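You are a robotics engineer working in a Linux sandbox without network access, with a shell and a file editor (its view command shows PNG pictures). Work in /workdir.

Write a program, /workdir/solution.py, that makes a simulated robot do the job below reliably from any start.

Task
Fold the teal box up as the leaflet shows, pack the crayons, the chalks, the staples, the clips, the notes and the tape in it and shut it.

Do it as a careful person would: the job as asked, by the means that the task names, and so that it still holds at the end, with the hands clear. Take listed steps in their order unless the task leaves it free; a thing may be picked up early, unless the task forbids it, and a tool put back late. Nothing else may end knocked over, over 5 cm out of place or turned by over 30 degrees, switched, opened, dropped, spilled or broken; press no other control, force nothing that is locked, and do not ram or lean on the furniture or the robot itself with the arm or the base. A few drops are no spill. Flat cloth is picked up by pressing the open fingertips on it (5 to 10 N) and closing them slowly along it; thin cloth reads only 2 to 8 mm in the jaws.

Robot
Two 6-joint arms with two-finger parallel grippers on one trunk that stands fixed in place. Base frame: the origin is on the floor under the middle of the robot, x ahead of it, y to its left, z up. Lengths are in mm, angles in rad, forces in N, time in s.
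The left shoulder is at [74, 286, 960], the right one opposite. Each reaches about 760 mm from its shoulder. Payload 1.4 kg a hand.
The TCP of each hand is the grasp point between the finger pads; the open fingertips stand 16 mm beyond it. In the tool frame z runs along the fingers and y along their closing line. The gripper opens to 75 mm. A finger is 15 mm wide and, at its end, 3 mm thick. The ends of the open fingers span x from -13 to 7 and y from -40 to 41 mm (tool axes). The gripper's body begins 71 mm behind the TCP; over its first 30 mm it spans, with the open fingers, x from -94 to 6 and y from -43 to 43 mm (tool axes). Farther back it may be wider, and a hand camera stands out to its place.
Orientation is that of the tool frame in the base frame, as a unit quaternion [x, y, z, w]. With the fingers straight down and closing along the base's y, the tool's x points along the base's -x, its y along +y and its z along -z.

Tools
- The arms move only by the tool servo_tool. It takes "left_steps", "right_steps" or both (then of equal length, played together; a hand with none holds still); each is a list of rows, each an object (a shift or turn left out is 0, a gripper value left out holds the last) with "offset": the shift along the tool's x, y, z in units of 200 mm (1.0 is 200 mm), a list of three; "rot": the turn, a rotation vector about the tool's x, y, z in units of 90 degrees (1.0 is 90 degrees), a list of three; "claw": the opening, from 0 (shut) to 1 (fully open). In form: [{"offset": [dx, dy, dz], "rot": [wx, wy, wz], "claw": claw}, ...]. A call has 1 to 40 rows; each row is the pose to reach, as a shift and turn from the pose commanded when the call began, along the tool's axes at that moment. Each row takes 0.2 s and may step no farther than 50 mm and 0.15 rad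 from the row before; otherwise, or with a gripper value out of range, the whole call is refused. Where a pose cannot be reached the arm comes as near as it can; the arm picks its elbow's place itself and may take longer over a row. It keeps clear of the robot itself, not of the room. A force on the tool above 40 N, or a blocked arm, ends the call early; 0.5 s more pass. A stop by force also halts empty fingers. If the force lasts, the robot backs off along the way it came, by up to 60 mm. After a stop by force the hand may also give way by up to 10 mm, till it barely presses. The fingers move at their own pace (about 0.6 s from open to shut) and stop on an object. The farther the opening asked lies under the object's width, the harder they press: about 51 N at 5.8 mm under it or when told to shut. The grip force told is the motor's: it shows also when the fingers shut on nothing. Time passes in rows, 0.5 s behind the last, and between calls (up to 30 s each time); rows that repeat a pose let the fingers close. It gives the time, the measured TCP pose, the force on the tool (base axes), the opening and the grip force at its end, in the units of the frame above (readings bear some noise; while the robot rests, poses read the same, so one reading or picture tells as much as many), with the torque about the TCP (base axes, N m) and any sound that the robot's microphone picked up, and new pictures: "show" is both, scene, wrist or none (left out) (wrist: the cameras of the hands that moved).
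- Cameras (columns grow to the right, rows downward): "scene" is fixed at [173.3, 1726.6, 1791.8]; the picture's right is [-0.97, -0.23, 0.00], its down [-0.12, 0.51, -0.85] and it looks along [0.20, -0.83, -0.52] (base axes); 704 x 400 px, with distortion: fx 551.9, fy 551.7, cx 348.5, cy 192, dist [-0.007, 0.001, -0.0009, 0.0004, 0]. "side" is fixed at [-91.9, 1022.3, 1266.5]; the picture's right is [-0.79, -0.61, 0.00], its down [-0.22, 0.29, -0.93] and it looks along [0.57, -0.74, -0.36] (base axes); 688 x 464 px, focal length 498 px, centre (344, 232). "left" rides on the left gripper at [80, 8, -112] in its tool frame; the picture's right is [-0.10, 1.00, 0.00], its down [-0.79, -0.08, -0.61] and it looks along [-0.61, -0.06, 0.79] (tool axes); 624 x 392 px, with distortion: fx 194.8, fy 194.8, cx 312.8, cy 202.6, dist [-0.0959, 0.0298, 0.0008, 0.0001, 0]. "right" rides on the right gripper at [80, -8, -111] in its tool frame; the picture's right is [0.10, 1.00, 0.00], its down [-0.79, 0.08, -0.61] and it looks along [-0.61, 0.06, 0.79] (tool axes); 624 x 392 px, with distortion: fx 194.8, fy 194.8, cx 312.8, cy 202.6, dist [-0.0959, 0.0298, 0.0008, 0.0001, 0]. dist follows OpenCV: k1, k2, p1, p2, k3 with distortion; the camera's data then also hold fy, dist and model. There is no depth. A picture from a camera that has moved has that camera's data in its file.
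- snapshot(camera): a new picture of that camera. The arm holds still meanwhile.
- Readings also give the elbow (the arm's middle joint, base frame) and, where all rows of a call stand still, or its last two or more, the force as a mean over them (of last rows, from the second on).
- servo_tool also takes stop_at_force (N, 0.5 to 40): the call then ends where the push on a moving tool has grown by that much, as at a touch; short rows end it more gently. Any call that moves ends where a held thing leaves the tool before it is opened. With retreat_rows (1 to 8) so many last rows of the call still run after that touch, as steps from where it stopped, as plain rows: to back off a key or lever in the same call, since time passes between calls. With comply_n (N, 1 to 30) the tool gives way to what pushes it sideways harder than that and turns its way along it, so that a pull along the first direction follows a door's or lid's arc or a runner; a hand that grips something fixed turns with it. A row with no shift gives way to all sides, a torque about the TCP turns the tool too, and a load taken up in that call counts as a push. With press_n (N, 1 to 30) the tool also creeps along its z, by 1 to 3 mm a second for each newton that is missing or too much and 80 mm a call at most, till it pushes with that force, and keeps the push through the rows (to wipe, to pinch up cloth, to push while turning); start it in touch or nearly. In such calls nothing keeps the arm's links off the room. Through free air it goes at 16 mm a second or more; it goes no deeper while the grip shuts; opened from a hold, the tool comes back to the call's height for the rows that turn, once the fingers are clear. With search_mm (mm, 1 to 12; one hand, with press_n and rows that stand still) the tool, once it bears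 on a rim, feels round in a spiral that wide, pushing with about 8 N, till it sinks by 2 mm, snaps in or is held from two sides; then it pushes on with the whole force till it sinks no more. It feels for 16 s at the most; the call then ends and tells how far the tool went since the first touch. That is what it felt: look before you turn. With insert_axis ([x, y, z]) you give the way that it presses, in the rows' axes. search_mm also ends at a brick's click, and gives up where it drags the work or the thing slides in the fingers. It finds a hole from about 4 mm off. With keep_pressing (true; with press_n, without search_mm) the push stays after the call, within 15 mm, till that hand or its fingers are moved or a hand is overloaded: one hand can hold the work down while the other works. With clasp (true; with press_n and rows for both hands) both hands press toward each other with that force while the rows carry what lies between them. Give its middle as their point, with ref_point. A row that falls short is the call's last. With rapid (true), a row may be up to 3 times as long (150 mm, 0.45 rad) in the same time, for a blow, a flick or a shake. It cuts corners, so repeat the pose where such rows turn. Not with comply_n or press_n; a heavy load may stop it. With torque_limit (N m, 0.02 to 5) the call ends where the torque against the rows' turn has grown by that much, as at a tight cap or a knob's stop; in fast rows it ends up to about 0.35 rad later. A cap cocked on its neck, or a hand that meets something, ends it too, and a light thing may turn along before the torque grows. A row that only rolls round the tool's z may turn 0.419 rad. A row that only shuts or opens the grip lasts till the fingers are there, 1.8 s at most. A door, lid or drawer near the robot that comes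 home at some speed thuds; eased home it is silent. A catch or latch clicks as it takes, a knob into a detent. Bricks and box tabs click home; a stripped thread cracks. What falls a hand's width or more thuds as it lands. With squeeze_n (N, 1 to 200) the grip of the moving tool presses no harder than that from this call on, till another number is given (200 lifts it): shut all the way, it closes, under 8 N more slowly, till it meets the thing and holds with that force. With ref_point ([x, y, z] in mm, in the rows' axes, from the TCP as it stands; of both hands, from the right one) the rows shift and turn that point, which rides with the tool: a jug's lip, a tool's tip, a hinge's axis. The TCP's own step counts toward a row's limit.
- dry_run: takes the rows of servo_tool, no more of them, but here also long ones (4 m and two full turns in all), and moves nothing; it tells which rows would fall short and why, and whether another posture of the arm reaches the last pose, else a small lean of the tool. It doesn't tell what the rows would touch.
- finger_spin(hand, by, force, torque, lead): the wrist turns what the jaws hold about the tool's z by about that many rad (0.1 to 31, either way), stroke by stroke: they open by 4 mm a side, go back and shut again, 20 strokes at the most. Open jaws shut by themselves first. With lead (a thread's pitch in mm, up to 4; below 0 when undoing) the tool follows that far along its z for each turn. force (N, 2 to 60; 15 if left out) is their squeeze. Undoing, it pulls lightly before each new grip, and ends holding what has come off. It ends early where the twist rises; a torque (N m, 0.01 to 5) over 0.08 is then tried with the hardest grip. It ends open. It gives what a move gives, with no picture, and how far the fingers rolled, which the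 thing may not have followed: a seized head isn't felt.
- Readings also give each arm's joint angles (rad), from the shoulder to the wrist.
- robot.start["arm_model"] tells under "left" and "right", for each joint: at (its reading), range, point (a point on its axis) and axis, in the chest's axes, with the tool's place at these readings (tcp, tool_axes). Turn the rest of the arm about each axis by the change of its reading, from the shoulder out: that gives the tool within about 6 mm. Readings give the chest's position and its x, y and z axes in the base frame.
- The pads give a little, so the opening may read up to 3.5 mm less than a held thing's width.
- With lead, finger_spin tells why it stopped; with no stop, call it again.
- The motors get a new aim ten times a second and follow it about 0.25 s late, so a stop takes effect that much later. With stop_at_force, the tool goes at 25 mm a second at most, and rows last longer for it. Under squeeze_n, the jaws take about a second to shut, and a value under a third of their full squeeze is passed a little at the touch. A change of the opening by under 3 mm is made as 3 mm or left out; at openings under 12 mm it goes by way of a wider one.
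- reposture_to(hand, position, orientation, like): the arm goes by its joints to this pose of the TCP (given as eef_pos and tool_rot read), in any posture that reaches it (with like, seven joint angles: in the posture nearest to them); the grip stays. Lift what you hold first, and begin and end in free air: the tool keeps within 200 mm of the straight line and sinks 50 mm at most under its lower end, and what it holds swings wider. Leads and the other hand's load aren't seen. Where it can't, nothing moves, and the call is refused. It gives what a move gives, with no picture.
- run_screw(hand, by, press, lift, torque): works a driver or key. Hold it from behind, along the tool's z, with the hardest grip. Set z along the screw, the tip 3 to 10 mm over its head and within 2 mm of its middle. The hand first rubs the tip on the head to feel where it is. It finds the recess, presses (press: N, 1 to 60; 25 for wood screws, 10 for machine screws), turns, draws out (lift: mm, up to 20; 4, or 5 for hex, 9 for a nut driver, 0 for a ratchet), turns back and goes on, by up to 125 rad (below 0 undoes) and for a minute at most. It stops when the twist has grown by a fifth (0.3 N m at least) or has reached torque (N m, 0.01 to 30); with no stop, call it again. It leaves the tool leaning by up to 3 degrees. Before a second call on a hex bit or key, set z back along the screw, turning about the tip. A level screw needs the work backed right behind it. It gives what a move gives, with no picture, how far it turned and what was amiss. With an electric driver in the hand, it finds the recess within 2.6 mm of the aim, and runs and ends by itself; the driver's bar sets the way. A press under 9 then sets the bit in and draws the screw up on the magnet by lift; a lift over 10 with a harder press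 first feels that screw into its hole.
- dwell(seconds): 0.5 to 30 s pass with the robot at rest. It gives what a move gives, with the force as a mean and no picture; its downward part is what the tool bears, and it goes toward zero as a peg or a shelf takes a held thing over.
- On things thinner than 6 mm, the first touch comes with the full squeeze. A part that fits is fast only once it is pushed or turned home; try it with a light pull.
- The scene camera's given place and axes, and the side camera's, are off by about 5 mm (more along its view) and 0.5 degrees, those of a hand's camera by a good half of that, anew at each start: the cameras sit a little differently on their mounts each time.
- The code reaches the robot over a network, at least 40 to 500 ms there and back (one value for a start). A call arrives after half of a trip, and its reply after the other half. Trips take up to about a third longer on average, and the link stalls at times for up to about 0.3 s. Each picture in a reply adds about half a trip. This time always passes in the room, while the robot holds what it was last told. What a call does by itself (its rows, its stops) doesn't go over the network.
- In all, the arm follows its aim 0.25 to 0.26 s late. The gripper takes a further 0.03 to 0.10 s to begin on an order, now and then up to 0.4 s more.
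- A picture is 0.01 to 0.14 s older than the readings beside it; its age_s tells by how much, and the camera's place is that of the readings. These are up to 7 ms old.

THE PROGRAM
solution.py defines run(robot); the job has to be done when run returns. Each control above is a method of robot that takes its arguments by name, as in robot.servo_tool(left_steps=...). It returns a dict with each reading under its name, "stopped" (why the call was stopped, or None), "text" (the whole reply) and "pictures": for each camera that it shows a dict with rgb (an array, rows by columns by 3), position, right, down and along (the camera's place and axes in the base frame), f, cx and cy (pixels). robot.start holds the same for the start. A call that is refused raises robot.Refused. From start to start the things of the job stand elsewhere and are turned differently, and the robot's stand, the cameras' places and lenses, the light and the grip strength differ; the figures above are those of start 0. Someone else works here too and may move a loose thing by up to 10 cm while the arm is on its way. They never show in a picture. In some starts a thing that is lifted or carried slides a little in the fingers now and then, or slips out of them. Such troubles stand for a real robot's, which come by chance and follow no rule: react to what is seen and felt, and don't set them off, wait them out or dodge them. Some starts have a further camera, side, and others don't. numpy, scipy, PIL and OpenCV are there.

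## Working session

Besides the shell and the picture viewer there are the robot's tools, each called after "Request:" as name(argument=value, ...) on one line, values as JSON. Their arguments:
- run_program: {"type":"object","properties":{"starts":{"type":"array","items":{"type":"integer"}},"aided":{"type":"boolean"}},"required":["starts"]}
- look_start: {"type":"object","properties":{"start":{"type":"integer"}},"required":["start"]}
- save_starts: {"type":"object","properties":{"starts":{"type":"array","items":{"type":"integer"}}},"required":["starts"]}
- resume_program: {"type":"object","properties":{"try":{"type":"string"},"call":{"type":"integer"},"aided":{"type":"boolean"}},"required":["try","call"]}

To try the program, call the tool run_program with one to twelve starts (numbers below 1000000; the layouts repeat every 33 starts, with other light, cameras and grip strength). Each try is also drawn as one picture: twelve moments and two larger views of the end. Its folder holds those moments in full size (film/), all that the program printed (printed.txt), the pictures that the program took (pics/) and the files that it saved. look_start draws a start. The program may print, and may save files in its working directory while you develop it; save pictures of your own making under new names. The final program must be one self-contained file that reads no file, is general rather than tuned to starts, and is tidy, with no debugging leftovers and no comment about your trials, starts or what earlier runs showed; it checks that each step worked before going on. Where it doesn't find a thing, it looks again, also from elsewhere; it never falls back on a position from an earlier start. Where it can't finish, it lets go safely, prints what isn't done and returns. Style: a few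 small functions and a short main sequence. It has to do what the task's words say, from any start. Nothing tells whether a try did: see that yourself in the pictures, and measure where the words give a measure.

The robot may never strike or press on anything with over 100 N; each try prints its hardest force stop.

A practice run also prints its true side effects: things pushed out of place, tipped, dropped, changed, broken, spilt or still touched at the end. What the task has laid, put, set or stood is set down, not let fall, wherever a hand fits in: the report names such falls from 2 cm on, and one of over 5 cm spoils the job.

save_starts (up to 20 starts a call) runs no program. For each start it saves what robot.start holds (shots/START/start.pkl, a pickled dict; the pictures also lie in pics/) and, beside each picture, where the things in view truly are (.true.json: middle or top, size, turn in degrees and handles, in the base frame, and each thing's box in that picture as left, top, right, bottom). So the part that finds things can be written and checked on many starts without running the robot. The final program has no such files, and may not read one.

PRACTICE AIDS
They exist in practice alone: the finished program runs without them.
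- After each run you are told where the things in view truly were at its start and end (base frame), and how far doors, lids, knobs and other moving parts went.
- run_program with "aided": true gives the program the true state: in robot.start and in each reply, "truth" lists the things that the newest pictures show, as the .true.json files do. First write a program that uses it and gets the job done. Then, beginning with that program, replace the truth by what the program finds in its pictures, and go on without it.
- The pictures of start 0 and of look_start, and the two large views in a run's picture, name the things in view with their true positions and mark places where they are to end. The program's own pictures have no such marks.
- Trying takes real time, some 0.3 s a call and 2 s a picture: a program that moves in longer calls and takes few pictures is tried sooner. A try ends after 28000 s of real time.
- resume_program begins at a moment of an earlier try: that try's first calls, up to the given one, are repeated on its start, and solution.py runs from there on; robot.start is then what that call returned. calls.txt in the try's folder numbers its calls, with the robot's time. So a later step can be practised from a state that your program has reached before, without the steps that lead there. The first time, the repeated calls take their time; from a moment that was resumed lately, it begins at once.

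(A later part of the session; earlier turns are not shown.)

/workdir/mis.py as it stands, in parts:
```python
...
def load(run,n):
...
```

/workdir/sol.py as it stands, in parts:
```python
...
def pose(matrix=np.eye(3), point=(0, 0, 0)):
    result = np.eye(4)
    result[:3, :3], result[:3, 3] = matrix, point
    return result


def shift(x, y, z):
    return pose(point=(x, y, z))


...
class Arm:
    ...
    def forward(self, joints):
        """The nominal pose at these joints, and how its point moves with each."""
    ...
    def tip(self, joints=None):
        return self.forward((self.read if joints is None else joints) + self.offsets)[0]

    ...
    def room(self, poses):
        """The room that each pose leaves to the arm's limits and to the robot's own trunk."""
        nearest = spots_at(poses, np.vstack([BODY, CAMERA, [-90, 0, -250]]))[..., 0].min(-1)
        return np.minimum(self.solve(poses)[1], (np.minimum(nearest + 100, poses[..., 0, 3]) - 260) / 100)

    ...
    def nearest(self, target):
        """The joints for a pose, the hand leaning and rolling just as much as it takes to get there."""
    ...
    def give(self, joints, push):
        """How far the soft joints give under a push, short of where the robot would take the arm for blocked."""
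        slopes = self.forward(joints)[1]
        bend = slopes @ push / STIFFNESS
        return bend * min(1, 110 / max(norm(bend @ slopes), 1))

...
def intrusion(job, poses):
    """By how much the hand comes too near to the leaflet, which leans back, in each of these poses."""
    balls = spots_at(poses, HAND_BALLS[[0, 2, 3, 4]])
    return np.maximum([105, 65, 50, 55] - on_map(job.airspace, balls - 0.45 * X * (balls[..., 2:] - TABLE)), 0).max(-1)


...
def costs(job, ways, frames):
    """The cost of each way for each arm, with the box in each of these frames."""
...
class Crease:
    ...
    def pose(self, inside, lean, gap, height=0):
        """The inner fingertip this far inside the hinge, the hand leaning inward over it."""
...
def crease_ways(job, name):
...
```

Request:
run_program(starts=[0,1,2], aided=true)

```text
start 0: the program ran to its end; ended at 712 s after 293 calls; force stops 2, the hardest at 40 N; side effects: none; picture: runs/084_start0/film.png
truly, at the start (base frame, mm): teal box middle [463.0, 122.0, 741.0], turned -69.0 degrees; crayons middle [338.0, -229.0, 761.0], turned 61.0 degrees; teal box inside top [465.0, 122.0, 743.0], turned -69.0 degrees; chalks middle [392.0, -133.0, 761.0], turned 61.0 degrees; staples middle [415.0, -272.0, 760.0], turned 61.0 degrees; clips middle [469.0, -176.0, 761.0], turned 61.0 degrees; notes middle [491.0, -315.0, 761.0], turned 61.0 degrees; tape middle [546.0, -219.0, 761.0], turned 61.0 degrees; teal box inner wall middle [325.0, 69.0, 741.0], turned to 0.0 degrees (shut 90.0, open 0.0); teal box wall top middle [349.0, 78.0, 741.0], turned to -0.0 degrees (shut 90.0, open 0.0); teal box front wall middle [373.0, 87.0, 741.0], turned to -0.0 degrees (shut 90.0, open 0.0); teal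 box right front ear middle [417.0, -34.0, 741.0], turned to -0.0 degrees (shut 90.0, open 0.0); teal box left front ear middle [325.0, 206.0, 741.0], turned to -0.0 degrees (shut 90.0, open 0.0); teal box right side middle [510.0, 1.0, 741.0], turned to 0.0 degrees (shut 90.0, open 0.0); teal box left side middle [417.0, 242.0, 741.0], turned to 0.0 degrees (shut 90.0, open 0.0); order board middle [442.0, -224.0, 746.0], turned 61.0 degrees
truly, at the end (base frame, mm): teal box middle [462.0, 151.0, 742.0], turned -72.0 degrees; crayons middle [338.0, -229.0, 761.0], turned 61.0 degrees; teal box inside top [464.0, 151.0, 743.0], turned -72.0 degrees; chalks middle [392.0, -133.0, 761.0], turned 61.0 degrees; staples middle [415.0, -272.0, 760.0], turned 61.0 degrees; clips middle [469.0, -176.0, 761.0], turned 61.0 degrees; notes middle [491.0, -315.0, 761.0], turned 61.0 degrees; tape middle [546.0, -219.0, 761.0], turned 61.0 degrees; teal box left front ear middle [336.0, 218.0, 764.0], turned to 2.1 degrees (shut 90.0, open 0.0); teal box left side middle [430.0, 249.0, 764.0], turned to 97.6 degrees (shut 90.0, open 0.0); order board middle [442.0, -224.0, 746.0], turned 61.0 degrees; teal box left back ear middle [509.0, 294.0, 766.0], turned to -45.1 degrees (shut 90.0, open 0.0); teal box wall top middle [345.0, 113.0, 742.0], turned to 0.2 degrees (shut 90.0, open 0.0); teal box inner wall middle [321.0, 105.0, 742.0], turned to 0.8 degrees (shut 90.0, open 0.0); teal box front wall middle [370.0, 121.0, 742.0], turned to -0.0 degrees (shut 90.0, open 0.0); teal box left lid wing middle [607.0, 323.0, 742.0], turned to 0.1 degrees (shut 90.0, open 0.0)
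truly, parts that move: teal box inner wall turns from 90 (shut) to 0 (open) degrees: 0 at the start, 0 to 1.6 on the way, 0.8 at the end; teal box wall top turns from 90 (shut) to 0 (open) degrees: -0 at the start, -0 to 0.8 on the way, 0.2 at the end; teal box front wall turns from 90 (shut) to 0 (open) degrees: -0 at the start, -3.2 to 0.3 on the way, -0 at the end; teal box right front ear turns from 90 (shut) to 0 (open) degrees: -0 at the start, -28.4 to 0.1 on the way, -13.1 at the end; teal box left front ear turns from 90 (shut) to 0 (open) degrees: -0 at the start, -78.8 to 14.8 on the way, 2.1 at the end; teal box right side turns from 90 (shut) to 0 (open) degrees: 0 at the start, 0 to 148.2 on the way, 88.5 at the end; teal box left side turns from 90 (shut) to 0 (open) degrees: 0 at the start, 0 to 162.7 on the way, 97.6 at the end; teal box back wall turns from 90 (shut) to 0 (open) degrees: -0 at the start, -0.1 to 1.2 on the way, 0.1 at the end
get_beari:46 fold_side:222 757s stops 7 BAD 6
#### 290 recover

start 1: the program ran to its end; ended at 407 s after 197 calls; force stops 7, the hardest at 40 N; side effects: none; picture: runs/084_start1/film.png
truly, at the start (base frame, mm): teal box middle [431.0, 255.0, 741.0], turned -61.0 degrees; crayons middle [422.0, -102.0, 761.0], turned 99.0 degrees; teal box inside top [432.0, 256.0, 743.0], turned -61.0 degrees; chalks middle [406.0, 7.0, 761.0], turned 99.0 degrees; staples middle [509.0, -88.0, 760.0], turned 99.0 degrees; clips middle [493.0, 20.0, 761.0], turned 99.0 degrees; notes middle [596.0, -75.0, 761.0], turned 99.0 degrees; tape middle [580.0, 34.0, 761.0], turned 99.0 degrees; yellow t-shirt middle [402.0, -696.0, 766.0], its own corners (two of the hem, then the upper outer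 ends) [[420.0, -704.0, 741.0], [386.0, -645.0, 741.0], [364.0, -609.0, 745.0], [468.0, -769.0, 741.0]], the middle of its top edge [402.0, -581.0, 741.0], 24% lying open; teal box inner wall middle [302.0, 183.0, 741.0], turned to 0.0 degrees (shut 90.0, open 0.0); teal box wall top middle [324.0, 195.0, 741.0], turned to -0.0 degrees (shut 90.0, open 0.0); teal box front wall middle [347.0, 208.0, 741.0], turned to -0.0 degrees (shut 90.0, open 0.0); teal box right front ear middle [408.0, 94.0, 741.0], turned to -0.0 degrees (shut 90.0, open 0.0); teal box left front ear middle [281.0, 319.0, 741.0], turned to -0.0 degrees (shut 90.0, open 0.0); teal box right side middle [494.0, 143.0, 741.0], turned to 0.0 degrees (shut 90.0, open 0.0); teal box left side middle [367.0, 368.0, 741.0], turned to 0.0 degrees (shut 90.0, open 0.0)
truly, at the end (base frame, mm): teal box middle [412.0, 297.0, 742.0], turned -62.0 degrees; crayons middle [422.0, -102.0, 761.0], turned 99.0 degrees; teal box inside top [414.0, 298.0, 743.0], turned -62.0 degrees; chalks middle [406.0, 7.0, 761.0], turned 99.0 degrees; staples middle [509.0, -88.0, 760.0], turned 99.0 degrees; clips middle [493.0, 20.0, 761.0], turned 99.0 degrees; notes middle [596.0, -75.0, 761.0], turned 99.0 degrees; tape middle [580.0, 34.0, 761.0], turned 99.0 degrees; teal box left front ear middle [265.0, 363.0, 750.0], turned to 0.2 degrees (shut 90.0, open 0.0); teal box left side middle [353.0, 410.0, 750.0], turned to 22.7 degrees (shut 90.0, open 0.0); teal box front wall middle [327.0, 252.0, 742.0], turned to 0.3 degrees (shut 90.0, open 0.0); teal box wall top middle [304.0, 240.0, 742.0], turned to -0.0 degrees (shut 90.0, open 0.0); teal box inner wall middle [281.0, 228.0, 742.0], turned to -0.0 degrees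 (shut 90.0, open 0.0); teal box left back ear middle [438.0, 455.0, 750.0], turned to 0.5 degrees (shut 90.0, open 0.0); teal box back wall middle [498.0, 342.0, 742.0], turned to -0.0 degrees (shut 90.0, open 0.0); teal box right side middle [461.0, 205.0, 764.0], turned to 96.8 degrees (shut 90.0, open 0.0)
truly, parts that move: teal box inner wall turns from 90 (shut) to 0 (open) degrees: 0 at the start, 0 to 0 on the way, -0 at the end; teal box wall top turns from 90 (shut) to 0 (open) degrees: -0 at the start, -0 to -0 on the way, -0 at the end; teal box front wall turns from 90 (shut) to 0 (open) degrees: -0 at the start, -0 to 0.4 on the way, 0.3 at the end; teal box right front ear turns from 90 (shut) to 0 (open) degrees: -0 at the start, -78.8 to -0 on the way, -45.1 at the end; teal box left front ear turns from 90 (shut) to 0 (open) degrees: -0 at the start, -0 to 0.2 on the way, 0.2 at the end; teal box right side turns from 90 (shut) to 0 (open) degrees: 0 at the start, 0 to 162.6 on the way, 96.8 at the end; teal box left side turns from 90 (shut) to 0 (open) degrees: 0 at the start, 0 to 54.2 on the way, 22.7 at the end; teal box back wall turns from 90 (shut) to 0 (open) degrees: -0 at the start, -0 to 0.2 on the way, -0 at the end
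get_beari:46 426s stops 8 BAD 0
#### 192 recover

start 2: the program ran to its end; ended at 493 s after 210 calls; force stops 1, the hardest at 40 N; side effects: none; picture: runs/084_start2/film.png
truly, at the start (base frame, mm): teal box middle [356.0, 116.0, 741.0], turned -103.0 degrees; crayons middle [449.0, -141.0, 761.0], turned 9.0 degrees; teal box inside top [357.0, 115.0, 743.0], turned -103.0 degrees; chalks middle [558.0, -123.0, 761.0], turned 9.0 degrees; staples middle [464.0, -228.0, 760.0], turned 9.0 degrees; clips middle [572.0, -210.0, 761.0], turned 9.0 degrees; notes middle [478.0, -315.0, 761.0], turned 10.0 degrees; tape middle [587.0, -297.0, 761.0], turned 10.0 degrees; teal box right front ear middle [230.0, 12.0, 741.0], turned to -0.0 degrees (shut 90.0, open 0.0); teal box right side middle [326.0, -10.0, 741.0], turned to 0.0 degrees (shut 90.0, open 0.0); teal box front wall middle [261.0, 137.0, 741.0], turned to -0.0 degrees (shut 90.0, open 0.0); teal box wall top middle [236.0, 143.0, 741.0], turned to -0.0 degrees (shut 90.0, open 0.0); teal box inner wall middle [211.0, 149.0, 741.0], turned to -0.0 degrees (shut 90.0, open 0.0); teal box right back ear middle [420.0, -32.0, 741.0], turned to 0.0 degrees (shut 90.0, open 0.0); teal box back wall middle [450.0, 94.0, 741.0], turned to -0.0 degrees (shut 90.0, open 0.0); teal box left front ear middle [288.0, 264.0, 741.0], turned to -0.0 degrees (shut 90.0, open 0.0)
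truly, at the end (base frame, mm): teal box middle [356.0, 112.0, 742.0], turned -97.0 degrees; crayons middle [449.0, -141.0, 761.0], turned 9.0 degrees; teal box inside top [358.0, 112.0, 743.0], turned -97.0 degrees; chalks middle [558.0, -123.0, 761.0], turned 9.0 degrees; staples middle [464.0, -228.0, 760.0], turned 9.0 degrees; clips middle [572.0, -210.0, 761.0], turned 9.0 degrees; notes middle [478.0, -315.0, 761.0], turned 10.0 degrees; tape middle [587.0, -297.0, 761.0], turned 10.0 degrees; teal box left front ear middle [271.0, 225.0, 764.0], turned to 4.8 degrees (shut 90.0, open 0.0); teal box left side middle [369.0, 215.0, 764.0], turned to 96.3 degrees (shut 90.0, open 0.0); teal box left back ear middle [460.0, 222.0, 766.0], turned to -44.9 degrees (shut 90.0, open 0.0); teal box wall top middle [235.0, 128.0, 742.0], turned to 0.5 degrees (shut 90.0, open 0.0); teal box front wall middle [260.0, 124.0, 742.0], turned to -0.0 degrees (shut 90.0, open 0.0); teal box inner wall middle [209.0, 131.0, 742.0], turned to 1.4 degrees (shut 90.0, open 0.0); order board middle [518.0, -219.0, 746.0], turned 9.0 degrees; teal box left lid wing middle [561.0, 206.0, 742.0], turned to 0.1 degrees (shut 90.0, open 0.0)
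truly, parts that move: teal box right front ear turns from 90 (shut) to 0 (open) degrees: -0 at the start, -78.8 to 0.1 on the way, -44.7 at the end; teal box right side turns from 90 (shut) to 0 (open) degrees: 0 at the start, 0 to 162.5 on the way, 97.1 at the end; teal box front wall turns from 90 (shut) to 0 (open) degrees: -0 at the start, -5.8 to 1 on the way, -0 at the end; teal box wall top turns from 90 (shut) to 0 (open) degrees: -0 at the start, -0 to 2.1 on the way, 0.5 at the end; teal box inner wall turns from 90 (shut) to 0 (open) degrees: -0 at the start, -0.1 to 2.3 on the way, 1.4 at the end; teal box right back ear turns from 90 (shut) to 0 (open) degrees: 0 at the start, -78.8 to 0.8 on the way, -44.9 at the end; teal box back wall turns from 90 (shut) to 0 (open) degrees: -0 at the start, -0 to 1.5 on the way, 0.1 at the end; teal box left front ear turns from 90 (shut) to 0 (open) degrees: -0 at the start, -78.7 to 22.8 on the way, 4.8 at the end
get_beari:46 fold_side:149 537s stops 1 BAD 2
#### 205 recover
```

```bash
cd /workdir; cat > lg.py <<'EOF'
"""lg.py RUN from to : compact view of a log"""
import sys,re,glob
f=glob.glob(f'/workdir/runs/{sys.argv[1]}*/log.txt')[0]; a=int(sys.argv[2]) if len(sys.argv)>2 else 0; b=int(sys.argv[3]) if len(sys.argv)>3 else 9999; n=0; full=len(sys.argv)>4
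for l in open(f):
    l=l.rstrip(); m=re.match(r'(?:== |#### |  ! )?(\d+) ',l)
    if m: n=int(m[1])
    if not a<=n<=b or l.startswith('== '): continue
    if ' see' in l and ' ok ' in l and not full:
        d=[float(x) for x in re.search(r'd\[(.*?)\]',l)[1].split()]
        est,tr=l.split(']')[1].split('|'); E=dict(x.split(':') for x in est.split()); T=dict(x.split(':') for x in tr.replace('llw','lw').replace('rlw','rw').replace('lf:','tuck:').split() if ':' in x)
        off=[f'{k}:{E.get(k,0)}/{v}' for k,v in T.items() if abs(float(E.get(k,0))-float(v))>5]
        l=f"{l.split(' d[')[0]} d{round(sum(x*x for x in d)**.5)} {' '.join(off)}"
    l=re.sub(r'\b\w+:(89|90|91)\b ?','',l) if not full else l
    l=l.replace('the force on the tool passed its limit at','F').replace('(the readings are from after the stop); the commanded pose is now the mea','')
    print(re.sub(r' +',' ',l)[:170])
EOF
python3 lg.py 084_start0 46
```

```text
#### 46 fold_sides
#### 46 crease right side
 left choose 23
49 seel ok 0.85/0.01 d9 
 ! 55 ['stopped in row 3 (left hand): the arm was blocked (hand on something outside); the commanded pose is now the measured one']
#### 55 recover
61 seel ok 0.87/0.01 d7 
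 left choose 22
64 seel ok 0.85/0.01 d6 
 ! 69 ['stopped in row 7 (left hand): the arm was blocked (hand on something outside); the commanded pose is now the measured one']
#### 69 recover
75 seel ok 0.87/0.01 d6 
 left choose 23
78 seel ok 0.81/0.01 d5 
 ! 82 ['stopped in row 26 (left hand): the arm was blocked (hand on something outside); the commanded pose is now the measured one']
#### 82 recover
88 seel ok 0.88/0.01 d16 
 left choose 19
91 seel ok 0.78/0.01 d3 
 ! 95 ['stopped in row 23 (left hand): the arm was blocked (hand on something outside); the commanded pose is now the measured one']
#### 95 recover
101 seel ok 0.97/0.00 d19 
 left choose 14
104 seel ok 0.95/0.00 d3 
109 fold 39 132 50 30 l [ 72.5 -10.4 10.8] F [-0.6 0.4 17.9] o 24.9 rs:138 rfe:-7 rbe:-7 box 460,147,741 -73 t0
112 flat l [71.2 -7.5 20.4] F [-1. -5.7 34.7] o 3.5 rs:79 rfe:-3 rbe:-3 box 461,147,741 -73 t0
117 seel ok 0.84/0.00 d2 
 left choose 15
120 seel ok 0.86/0.01 d1 
125 fold 43 132 49 33 l [ 69.4 -12.3 10.9] F [-0.1 -0. 17.3] o 29.0 rs:134 rfe:-3 rbe:-3 box 461,149,741 -73 t0
128 flat l [ 73. -11.3 12. ] F [-0.4 -0.4 14.5] o 7.5 rs:148 rfe:-28 rbe:-29 box 461,149,741 -73 t0
133 seel BAD 0.85/0.01 d[-0.3 4.3 -0.4] rfe:-13 rbe:-20 | rfe:-13 rbe:-14 box 460,152,742 -73 t0
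136 seel ok 0.96/0.01 d6 
#### 136 crease left side
 left choose 22
139 seel ok 0.90/0.01 d9 
146 pry l [-118.8 -15.2 24.3] F [-5.4 -2. 27.8] o 40.6 ls:54 box 459,157,741 -73 t0
150 seel ok 0.86/0.01 d3 
 left choose 20
153 seel ok 0.84/0.01 d2 
 ! 157 ['stopped in row 1 (left hand): F 40 N ']
#### 157 recover
163 seel ok 0.89/0.01 d3 ls:7/21
 left choose 21
166 seel ok 0.80/0.01 d2 ls:9/21
173 pry l [-117.5 -15.4 22.7] F [-4.6 -2.2 25.1] o 38.0 ls:77 box 458,159,741 -74 t0
177 seel ok 0.90/0.00 d3 
 left choose 19
180 seel ok 0.85/0.00 d2 
 ! 184 ['stopped in row 2 (left hand): F 40 N ']
#### 184 recover
190 seel ok 0.88/0.01 d4 
 left choose 20
193 seel ok 0.84/0.01 d1 
 ! 197 ['stopped in row 24 (left hand): the held thing left the tool; the commanded pose is now the measured one']
#### 197 recover
203 seel ok 0.97/0.00 d7 
 left choose 20
206 seel ok 0.96/0.00 d1 
211 fold 41 132 50 32 l [-69. -14.3 14.7] F [-2.2 -1.9 25.6] o 26.4 ls:137 lfe:-6 lbe:-6 rs:88 box 460,150,741 -73 t0
214 flat l [-64.2 -13.1 9.5] F [ 1.2 -1.7 22.2] o 9.6 ls:163 lfe:-79 lbe:-79 rs:88 box 460,151,741 -73 t0
219 seel BAD 0.94/0.01 d[-1.3 2.3 -1.1] rfe:-14 rbe:-15 ls:99 lfe:-45 lbe:-45 | ls:97 lfe:-45 lbe:-45 box 460,151,741 -73 t0
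222 seel ok 0.96/0.01 d3 
#### 222 fold_front
#### 222 fold_ear left front ear
 left choose 7
225 seel ok 0.94/0.01 d2 
 right choose hold [55.1 35. 3.1] [-0.5 0.2 -0.8] hands 52 walls 12 room 0.17
231 ear l [-97. -94.6 23.3] F [-2. -6.8 1.9] o 0.0 lfe:15 rs:88 rbe:-14 ls:107 fw:-3 iw:2 box 460,151,742 -73 t1
236 seel BAD 0.98/0.01 d[ 0. -1. 0.3] rfe:-13 rbe:-16 ls:97 lfe:8 lbe:-43 | lfe:1 ls:97 iw:1 lbe:-45 rfe:-13 rs:88 box 460,151,741 -73 t0
239 seel ok 0.96/0.02 d2 
 left choose 7
242 seel ok 0.96/0.01 d2 
 right choose hold [55.1 35. 3.1] [-0.5 0.2 -0.8] hands 52 walls 12 room 0.14
248 ear l [-96.9 -95.4 22.6] F [-2.9 -6.3 2.1] o 0.0 lfe:15 rs:88 rbe:-14 ls:107 fw:-3 iw:2 box 461,151,742 -73 t1
253 seel BAD 0.96/0.01 d[ 0.4 -1.1 0.2] rfe:-13 rbe:-16 ls:95 lfe:16 lbe:-42 | lfe:2 ls:97 iw:1 lbe:-45 rfe:-13 rs:88 box 461,151,741 -73 t0
256 seel ok 0.95/0.02 d1 
 left choose 7
259 seel ok 0.98/0.01 d2 
 right choose hold [55.1 35. 3.1] [-0.5 0.2 -0.8] hands 52 walls 12 room 0.14
265 ear l [-96.7 -95.3 23.1] F [-2.7 -8.2 2.4] o 0.0 lfe:14 rs:88 rbe:-14 ls:107 fw:-3 iw:2 box 462,152,742 -73 t1
270 seel BAD 0.96/0.01 d[ 0.5 -1.7 0.5] rfe:-13 rbe:-16 ls:95 lfe:16 lbe:-42 | lfe:2 ls:98 iw:1 lbe:-45 rfe:-13 rs:88 box 462,151,742 -72 t0
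273 seel ok 0.95/0.02 d1 
 left choose 7
276 seel ok 0.96/0.01 d1 
 right choose hold [55.1 35. 3.1] [-0.5 0.3 -0.8] hands 52 walls 12 room 0.13
282 ear l [-97.6 -95.5 22.4] F [-3.4 -7.1 2.6] o 0.0 lfe:14 rs:88 rbe:-14 ls:107 fw:-3 iw:2 box 462,152,742 -72 t1
287 seel BAD 0.96/0.00 d[-0.1 -1.5 0.5] rfe:-13 rbe:-16 ls:95 lfe:12 lbe:-42 | lfe:2 ls:98 lbe:-45 rfe:-13 rs:88 box 462,151,742 -72 t0
290 seel ok 0.95/0.02 d2 
Given up, as the left front ear would not fold. Not done: raising the front; locking the front wall; folding the back and the flaps of the lid; packing; shutting the lid.
#### 290 recover
```

```bash
cd /workdir; for s in 0 1 2; do ls -l --time-style=full-iso runs/084_start$s/ | awk '{print $7,$9}' | sort | sed -n '2p;$p'; ls runs/084_start$s/pics | wc -l; done; python3 lg.py 084_start1 46; python3 lg.py 084_start2 46 | head -60
```

```text
00:00:00.000000000 calls.txt
00:27:04.035209672 film
136
00:00:00.000000000 calls.txt
00:21:28.515209672 film
88
00:00:00.000000000 calls.txt
00:23:22.295209672 film
108
#### 46 fold_sides
#### 46 crease right side
 left choose 0
49 seel ok 0.86/0.01 d5 
 ! 53 ['stopped in row 6 (left hand): F 40 N ']
#### 53 recover
59 seel ok 0.80/0.01 d3 
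 left choose 0
62 seel ok 0.78/0.01 d4 
67 fold 23 132 50 20 l [103.1 -15.1 20.6] F [ 5.1 -2.8 24.6] o 40.6 rs:55 box 428,267,741 -62 t0
71 seel ok 0.74/0.01 d16 
 left choose 0
74 seel ok 0.73/0.01 d3 
 ! 78 ['stopped in row 24 (left hand): the held thing left the tool; the commanded pose is now the measured one']
#### 78 recover
84 seel ok 0.93/0.00 d15 
 left choose 0
87 seel ok 0.97/0.00 d1 
92 fold 40 132 50 31 l [ 72. -18. 11.8] F [-0.3 -1.6 27.5] o 27.1 rs:136 rfe:-4 rbe:-4 box 420,285,741 -63 t0
95 flat l [ 68.8 -14.3 7.7] F [ 0.4 -1.6 24.7] o 7.4 rs:163 rfe:-79 rbe:-79 box 420,285,741 -63 t0
100 seel ok 0.94/0.01 d1 
#### 100 crease left side
 left choose 2
103 seel ok 0.84/0.01 d3 
 ! 107 ['stopped in row 4 (left hand): F 40 N ']
#### 107 recover
113 seel ok 0.87/0.01 d3 
 left choose 1
116 seel ok 0.85/0.01 d1 
 ! 120 ['stopped in row 2 (left hand): F 40 N ']
#### 120 recover
126 seel ok 0.87/0.01 d2 
 left choose 1
129 seel ok 0.87/0.01 d1 
 ! 133 ['stopped in row 2 (left hand): F 40 N ']
#### 133 recover
139 seel ok 0.87/0.02 d3 
 left choose 1
142 seel ok 0.85/0.01 d2 
 ! 146 ['stopped in row 2 (left hand): F 40 N ']
#### 146 recover
152 seel ok 0.87/0.02 d3 
 left choose 0
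155 seel ok 0.86/0.01 d2 
 ! 159 ['stopped in row 3 (left hand): F 40 N ']
#### 159 recover
165 seel ok 0.88/0.01 d3 
 left choose 0
168 seel ok 0.86/0.01 d1 
 ! 172 ['stopped in row 2 (left hand): F 40 N ']
#### 172 recover
178 seel ok 0.87/0.02 d4 
 left choose 0
181 seel ok 0.86/0.01 d2 
188 pry l [-120.6 -15.9 22.9] F [-5.2 -2.6 26.5] o 40.7 ls:54 box 411,299,741 -62 t0
192 seel ok 0.83/0.01 d2 
Given up, as the left side would not fold. Not done: folding the sides; raising the front; locking the front wall; folding the back and the flaps of the lid; packing; shu
#### 192 recover
#### 46 fold_sides
#### 46 crease left side
 left choose 0
49 seel ok 0.78/0.01 d5 
56 pry l [-120.8 -14.9 24.7] F [-5.3 -1. 27.1] o 40.7 ls:54 box 356,118,741 -103 t0
60 seel ok 0.83/0.01 d4 
 left choose 0
63 seel ok 0.73/0.01 d1 
 ! 67 ['stopped in row 5 (left hand): F 40 N ']
#### 67 recover
73 seel ok 0.79/0.02 d2 
 left choose 0
76 seel ok 0.72/0.01 d2 
81 fold 26 132 50 22 l [-84.2 -14.5 13.1] F [-3.4 -0.6 27.1] o 17.2 ls:139 lfe:-8 lbe:-8 box 357,119,741 -103 t0
85 seel BAD 0.33/0.04 d[-0. -0. 0.] ls:56 | ls:73 box 356,118,741 -103 t0
88 seel ok 0.89/0.02 d2 
 left choose 0
91 seel ok 0.96/0.01 d5 
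96 fold 41 132 50 32 l [-70.8 -14.7 14.9] F [-0.7 -0.2 26.5] o 27.4 ls:137 lfe:-6 lbe:-6 box 357,118,741 -103 t0
 ! 97 ['the left forearm leant on something, up to 15 N']
99 flat l [-68.4 -12.7 10.1] F [ 1.9 0.2 24.7] o 7.4 ls:162 lfe:-79 lbe:-79 box 357,117,741 -103 t0
 ! 100 ['the left forearm leant on something, up to 11 N']
104 seel ok 0.94/0.01 d1 
#### 104 crease right side
 left choose 0
107 seel ok 0.92/0.01 d6 
114 pry l [118.5 -20.2 15.9] F [ 4.5 0.4 23.1] o 40.4 rs:51 box 357,116,741 -102 t0
118 seel ok 0.84/0.01 d7 
 left choose 0
121 seel ok 0.78/0.01 d1 
126 fold 26 132 50 22 l [ 87.1 -19.4 7.4] F [ 3. -0.5 25.1] o 17.2 rs:136 rfe:-5 rbe:-5 ls:97 box 359,120,741 -103 t0
130 seel BAD 0.68/0.02 d[ 1.9 -10.2 7. ] rs:97 ls:96 lfe:-45 lbe:-45 | rs:73 box 362,123,741 -103 t0
133 seel ok 0.95/0.01 d12 
 left choose 0
136 seel ok 0.98/0.00 d3 
141 fold 44 132 47 33 l [ 77.4 -19.6 11.6] F [ 4.2 1.4 23.5] o 27.7 rs:133 ls:97 box 362,123,741 -103 t0
144 flat l [ 68.8 -20.1 5.9] F [ 0. -0.8 24.8] o 9.2 rs:162 rfe:-79 rbe:-79 ls:97 box 362,123,741 -103 t0
149 seel ok 0.92/0.01 d2 
#### 149 fold_front
#### 149 fold_ear left front ear
 left choose 9
152 seel ok 0.94/0.01 d6 
 right choose hold [54.9 35. 3.1] [-0.3 -0.2 -0.9] hands 46 walls 12 room 0.82
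158 ear l [ -96.2 -101.3 23.7] F [-4. -7.7 4.5] o 0.0 lfe:17 rs:97 rbe:-45 bw:1 fw:-4 ls:107 wt:1 iw:2 box 364,126,743 -103 t1
163 seel ok 0.95/0.01 d2 
 left choose 11
166 seel ok 0.99/0.01 d1 
 right choose hold [54.9 35. 3.1] [-0.3 -0.2 -0.9] hands 46 walls 12 room 0.83
172 ear l [ -95.1 -101. 25. ] F [-4.4 -7.2 6.6] o 0.0 lfe:20 rs:97 rbe:-45 bw:1 fw:-5 wt:1 ls:107 iw:2 box 363,125,743 -102 t1
177 seel ok 0.95/0.01 d2 
 left choose 12
180 seel ok 0.99/0.01 d1 
 right choose hold [54.9 35. 3.1] [-0.3 -0.2 -0.9] hands 47 walls 12 room 0.83
186 ear l [ -92.8 -102.4 25.2] F [-3.5 -6.7 5.7] o 0.0 lfe:23 rs:97 rbe:-45 bw:2 fw:-6 wt:2 ls:107 iw:2 box 362,124,743 -102 t1
191 seel ok 0.95/0.01 d2 
 left choose 17
194 seel ok 0.93/0.04 d3 
 right choose hold [55. 35. 3.1] [-0.1 0.1 -1. ] hands 47 walls 12 room 0.81
200 ear l [-98.9 -37.3 25.7] F [-3.3 -2.5 1.4] o 0.0 ls:106 rs:97 lfe:23 rbe:-45 bw:2 lbe:-45 fw:-6 rfe:-45 box 361,115,743 -99 t1
205 seel ok 0.93/0.03 d20 
```

```bash
cd /workdir; cat > t1.py <<'EOF'
from dbg import *
np.set_printoptions(precision=2)
for run,N,name in (('084_start0',46,'right side'),('084_start0',136,'left side'),('084_start1',46,'right side'),('084_start1',100,'left side'),('084_start2',46,'left side'),('084_start2',104,'right side')):
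    job,n,T=pickle.load(open(f'runs/{run}/st_{N}.pkl','rb'))
    W=crease_ways(job,name); t=costs(job,W,job.frame[None])[0]; a,w=np.unravel_index(t.argmin(),t.shape); arm=job.arms[a]; way=W.options[w]
    print(run,name,'edge',job.edge,arm.name,t.min(1),'flip',way.flip,'pitch',way.pitch,way.hinge,'intr',intrusion(job,job.frame@W.poses[w]),'off',arm.offsets*57)
    for lean,ins,gap in((-4,9,60),(25,9,55),(50,9,53),(35,41,22)):
        P=job.frame@way.pose(ins,lean,gap); q=arm.nearest(P); b=arm.give(q,-26*Z); f=arm.forward(q)
        d=(arm.forward(q+b)[0]@shift(0,0,-16)-f[0]@shift(0,0,-16))[:3,3]
        print('  ',lean,q,'room',arm.room(P[None]),'give',b,d.round(),norm(d).round(), 'cmd room',arm.room(arm.tip(q+b)[None]))
print(arm.low,arm.high)
EOF
python3 t1.py; sed -n '53,56p;67,70p;96,101p' runs/084_start0/calls.txt | cut -c1-200
```

```text
084_start0 right side edge 256.0 left [22.53 35.  ] flip 1 pitch 20 [106.5 -16.    0. ] intr [0. 0.] off [ 1.91 -0.93  0.55 -3.94 -1.2  -2.25]
   -4 [0.63 1.38 0.48 1.2  1.92 1.  ] room [-0.03] give [ 0.    0.15  0.07 -0.01 -0.07  0.01] [-52.  24. -90.] 107.0 cmd room [0.07]
   25 [0.52 0.87 1.55 0.24 1.6  1.  ] room [1.06] give [ 0.    0.09  0.06  0.14  0.04 -0.02] [-64.  45. -66.] 103.0 cmd room [1.09]
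   50 [ 0.41  0.84  1.96 -0.47  1.31  1.11] room [0.95] give [ 0.    0.08  0.05  0.19  0.07 -0.04] [-61.  39. -74.] 104.0 cmd room [0.99]
   35 [ 0.4   0.76  1.92 -0.15  1.44  0.97] room [1.09] give [ 0.    0.08  0.05  0.17  0.07 -0.03] [-69.  43. -64.] 103.0 cmd room [1.08]
084_start0 left side edge 256.0 left [ 21.51 965.1 ] flip -1 pitch 20 [-106.5  -16.     0. ] intr [0. 0.] off [ 1.91 -0.93  0.55 -3.94 -1.2  -2.25]
   -4 [0.08 0.54 2.09 0.23 1.65 0.4 ] room [0.96] give [ 0.    0.11  0.07  0.08  0.01 -0.  ] [-73.   7. -42.] 85.0 cmd room [0.72]
   25 [0.31 0.73 1.76 0.66 2.14 0.53] room [0.87] give [ 0.    0.11  0.05 -0.1  -0.21  0.05] [-29. -27. -59.] 71.0 cmd room [0.97]
   50 [0.45 1.08 1.28 1.22 2.46 0.77] room [0.32] give [ 0.    0.1   0.03 -0.29 -0.27  0.09] [ -3. -43. -92.] 102.0 cmd room [0.6]
   35 [0.45 0.98 1.37 1.01 2.27 0.71] room [0.53] give [ 0.    0.11  0.04 -0.21 -0.24  0.07] [-14. -37. -80.] 89.0 cmd room [0.74]
084_start1 right side edge 244.0 left [   0.   1210.74] flip 1 pitch 0 [106.5 -16.    0. ] intr [0. 0.] off [ 0.28 -1.82  1.46 -1.61  1.07  1.89]
   -4 [0.31 1.14 1.01 1.08 1.6  0.8 ] room [0.46] give [ 0.    0.14  0.06 -0.14  0.07  0.01] [-18.  18. -77.] 81.0 cmd room [0.59]
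   25 [0.16 0.82 1.67 0.41 1.22 0.69] room [1.13] give [ 0.    0.12  0.06  0.06  0.2  -0.04] [-62.  43. -71.] 103.0 cmd room [1.07]
   50 [ 0.02  0.79  1.99 -0.15  0.83  0.71] room [0.8] give [ 0.    0.1   0.05  0.13  0.26 -0.07] [-61.  34. -80.] 106.0 cmd room [1.02]
   35 [0.   0.75 1.93 0.16 1.03 0.58] room [1.] give [ 0.    0.11  0.06  0.07  0.26 -0.06] [-65.  40. -70.] 104.0 cmd room [1.07]
084_start1 left side edge 244.0 left [   2.18 2483.88] flip -1 pitch 0 [-106.5  -16.     0. ] intr [0. 0.] off [ 0.28 -1.82  1.46 -1.61  1.07  1.89]
   -4 [-0.36  0.62  1.98  0.57  1.49  0.09] room [0.79] give [ 0.    0.09  0.04 -0.13  0.05 -0.01] [ -8.   6. -38.] 39.0 cmd room [0.73]
   25 [-0.1   0.74  1.79  0.83  1.96  0.38] room [0.71] give [ 0.    0.09  0.03 -0.24 -0.14  0.05] [ 24. -22. -53.] 62.0 cmd room [0.95]
   50 [0.06 1.03 1.45 1.25 2.27 0.72] room [0.29] give [ 0.    0.08  0.01 -0.38 -0.19  0.08] [ 43. -34. -86.] 102.0 cmd room [0.66]
   35 [0.07 0.94 1.52 1.07 2.06 0.61] room [0.46] give [ 0.    0.09  0.02 -0.33 -0.15  0.07] [ 39. -30. -72.] 87.0 cmd room [0.79]
084_start2 left side edge 188.0 left [   0.   1227.77] flip -1 pitch 0 [-106.5  -16.     0. ] intr [0. 0.] off [-0.21 -1.83  2.2  -0.45 -1.06  0.47]
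   -4 [ 0.16  0.66  1.93  0.56  1.52 -0.09] room [0.96] give [ 0.    0.1   0.04 -0.12  0.01 -0.01] [-12.   4. -39.] 41.0 cmd room [0.87]
   25 [0.42 0.7  1.87 0.66 2.02 0.2 ] room [0.79] give [ 0.    0.09  0.04 -0.17 -0.18  0.05] [-12. -29. -51.] 60.0 cmd room [0.74]
   50 [0.61 0.93 1.65 0.97 2.38 0.53] room [0.56] give [ 0.    0.09  0.02 -0.31 -0.28  0.09] [ -2. -51. -84.] 98.0 cmd room [0.74]
   35 [0.62 0.85 1.7  0.85 2.15 0.45] room [0.64] give [ 0.    0.09  0.03 -0.26 -0.21  0.07] [ -3. -41. -65.] 77.0 cmd room [0.66]
084_start2 right side edge 188.0 left [  0.   637.55] flip 1 pitch 0 [106.5 -16.    0. ] intr [0. 0.] off [-0.21 -1.83  2.2  -0.45 -1.06  0.47]
   -4 [0.85 0.89 1.47 0.83 1.64 0.61] room [0.33] give [ 0.    0.12  0.05 -0.13  0.03  0.01] [ -9.  18. -59.] 63.0 cmd room [0.26]
   25 [0.65 0.71 1.84 0.42 1.18 0.44] room [0.44] give [ 0.    0.12  0.06  0.01  0.22 -0.05] [-20.  61. -62.] 89.0 cmd room [0.24]
   50 [0.47 0.75 1.99 0.14 0.74 0.35] room [0.46] give [ 0.    0.11  0.05  0.02  0.35 -0.08] [-18.  61. -81.] 103.0 cmd room [0.3]
   35 [0.46 0.71 1.96 0.34 0.99 0.26] room [0.55] give [ 0.    0.11  0.05 -0.03  0.28 -0.06] [-15.  56. -63.] 86.0 cmd room [0.41]
[-2.58 -1.54  0.03 -1.54  0.03 -2.06] [3.02 2.06 3.05 1.54 3.11 2.06]
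53 107.1 s servo_tool
54 109.4 s servo_tool
55 111.2 s servo_tool
56 112.4 s servo_tool
67 134.4 s servo_tool
68 137.5 s servo_tool
69 140.8 s servo_tool
70 142.1 s servo_tool
96 198.2 s servo_tool
97 200.1 s servo_tool
98 200.9 s reposture_to
99 201.7 s reposture_to
100 202.9 s dwell
101 203.0 s snapshot
```

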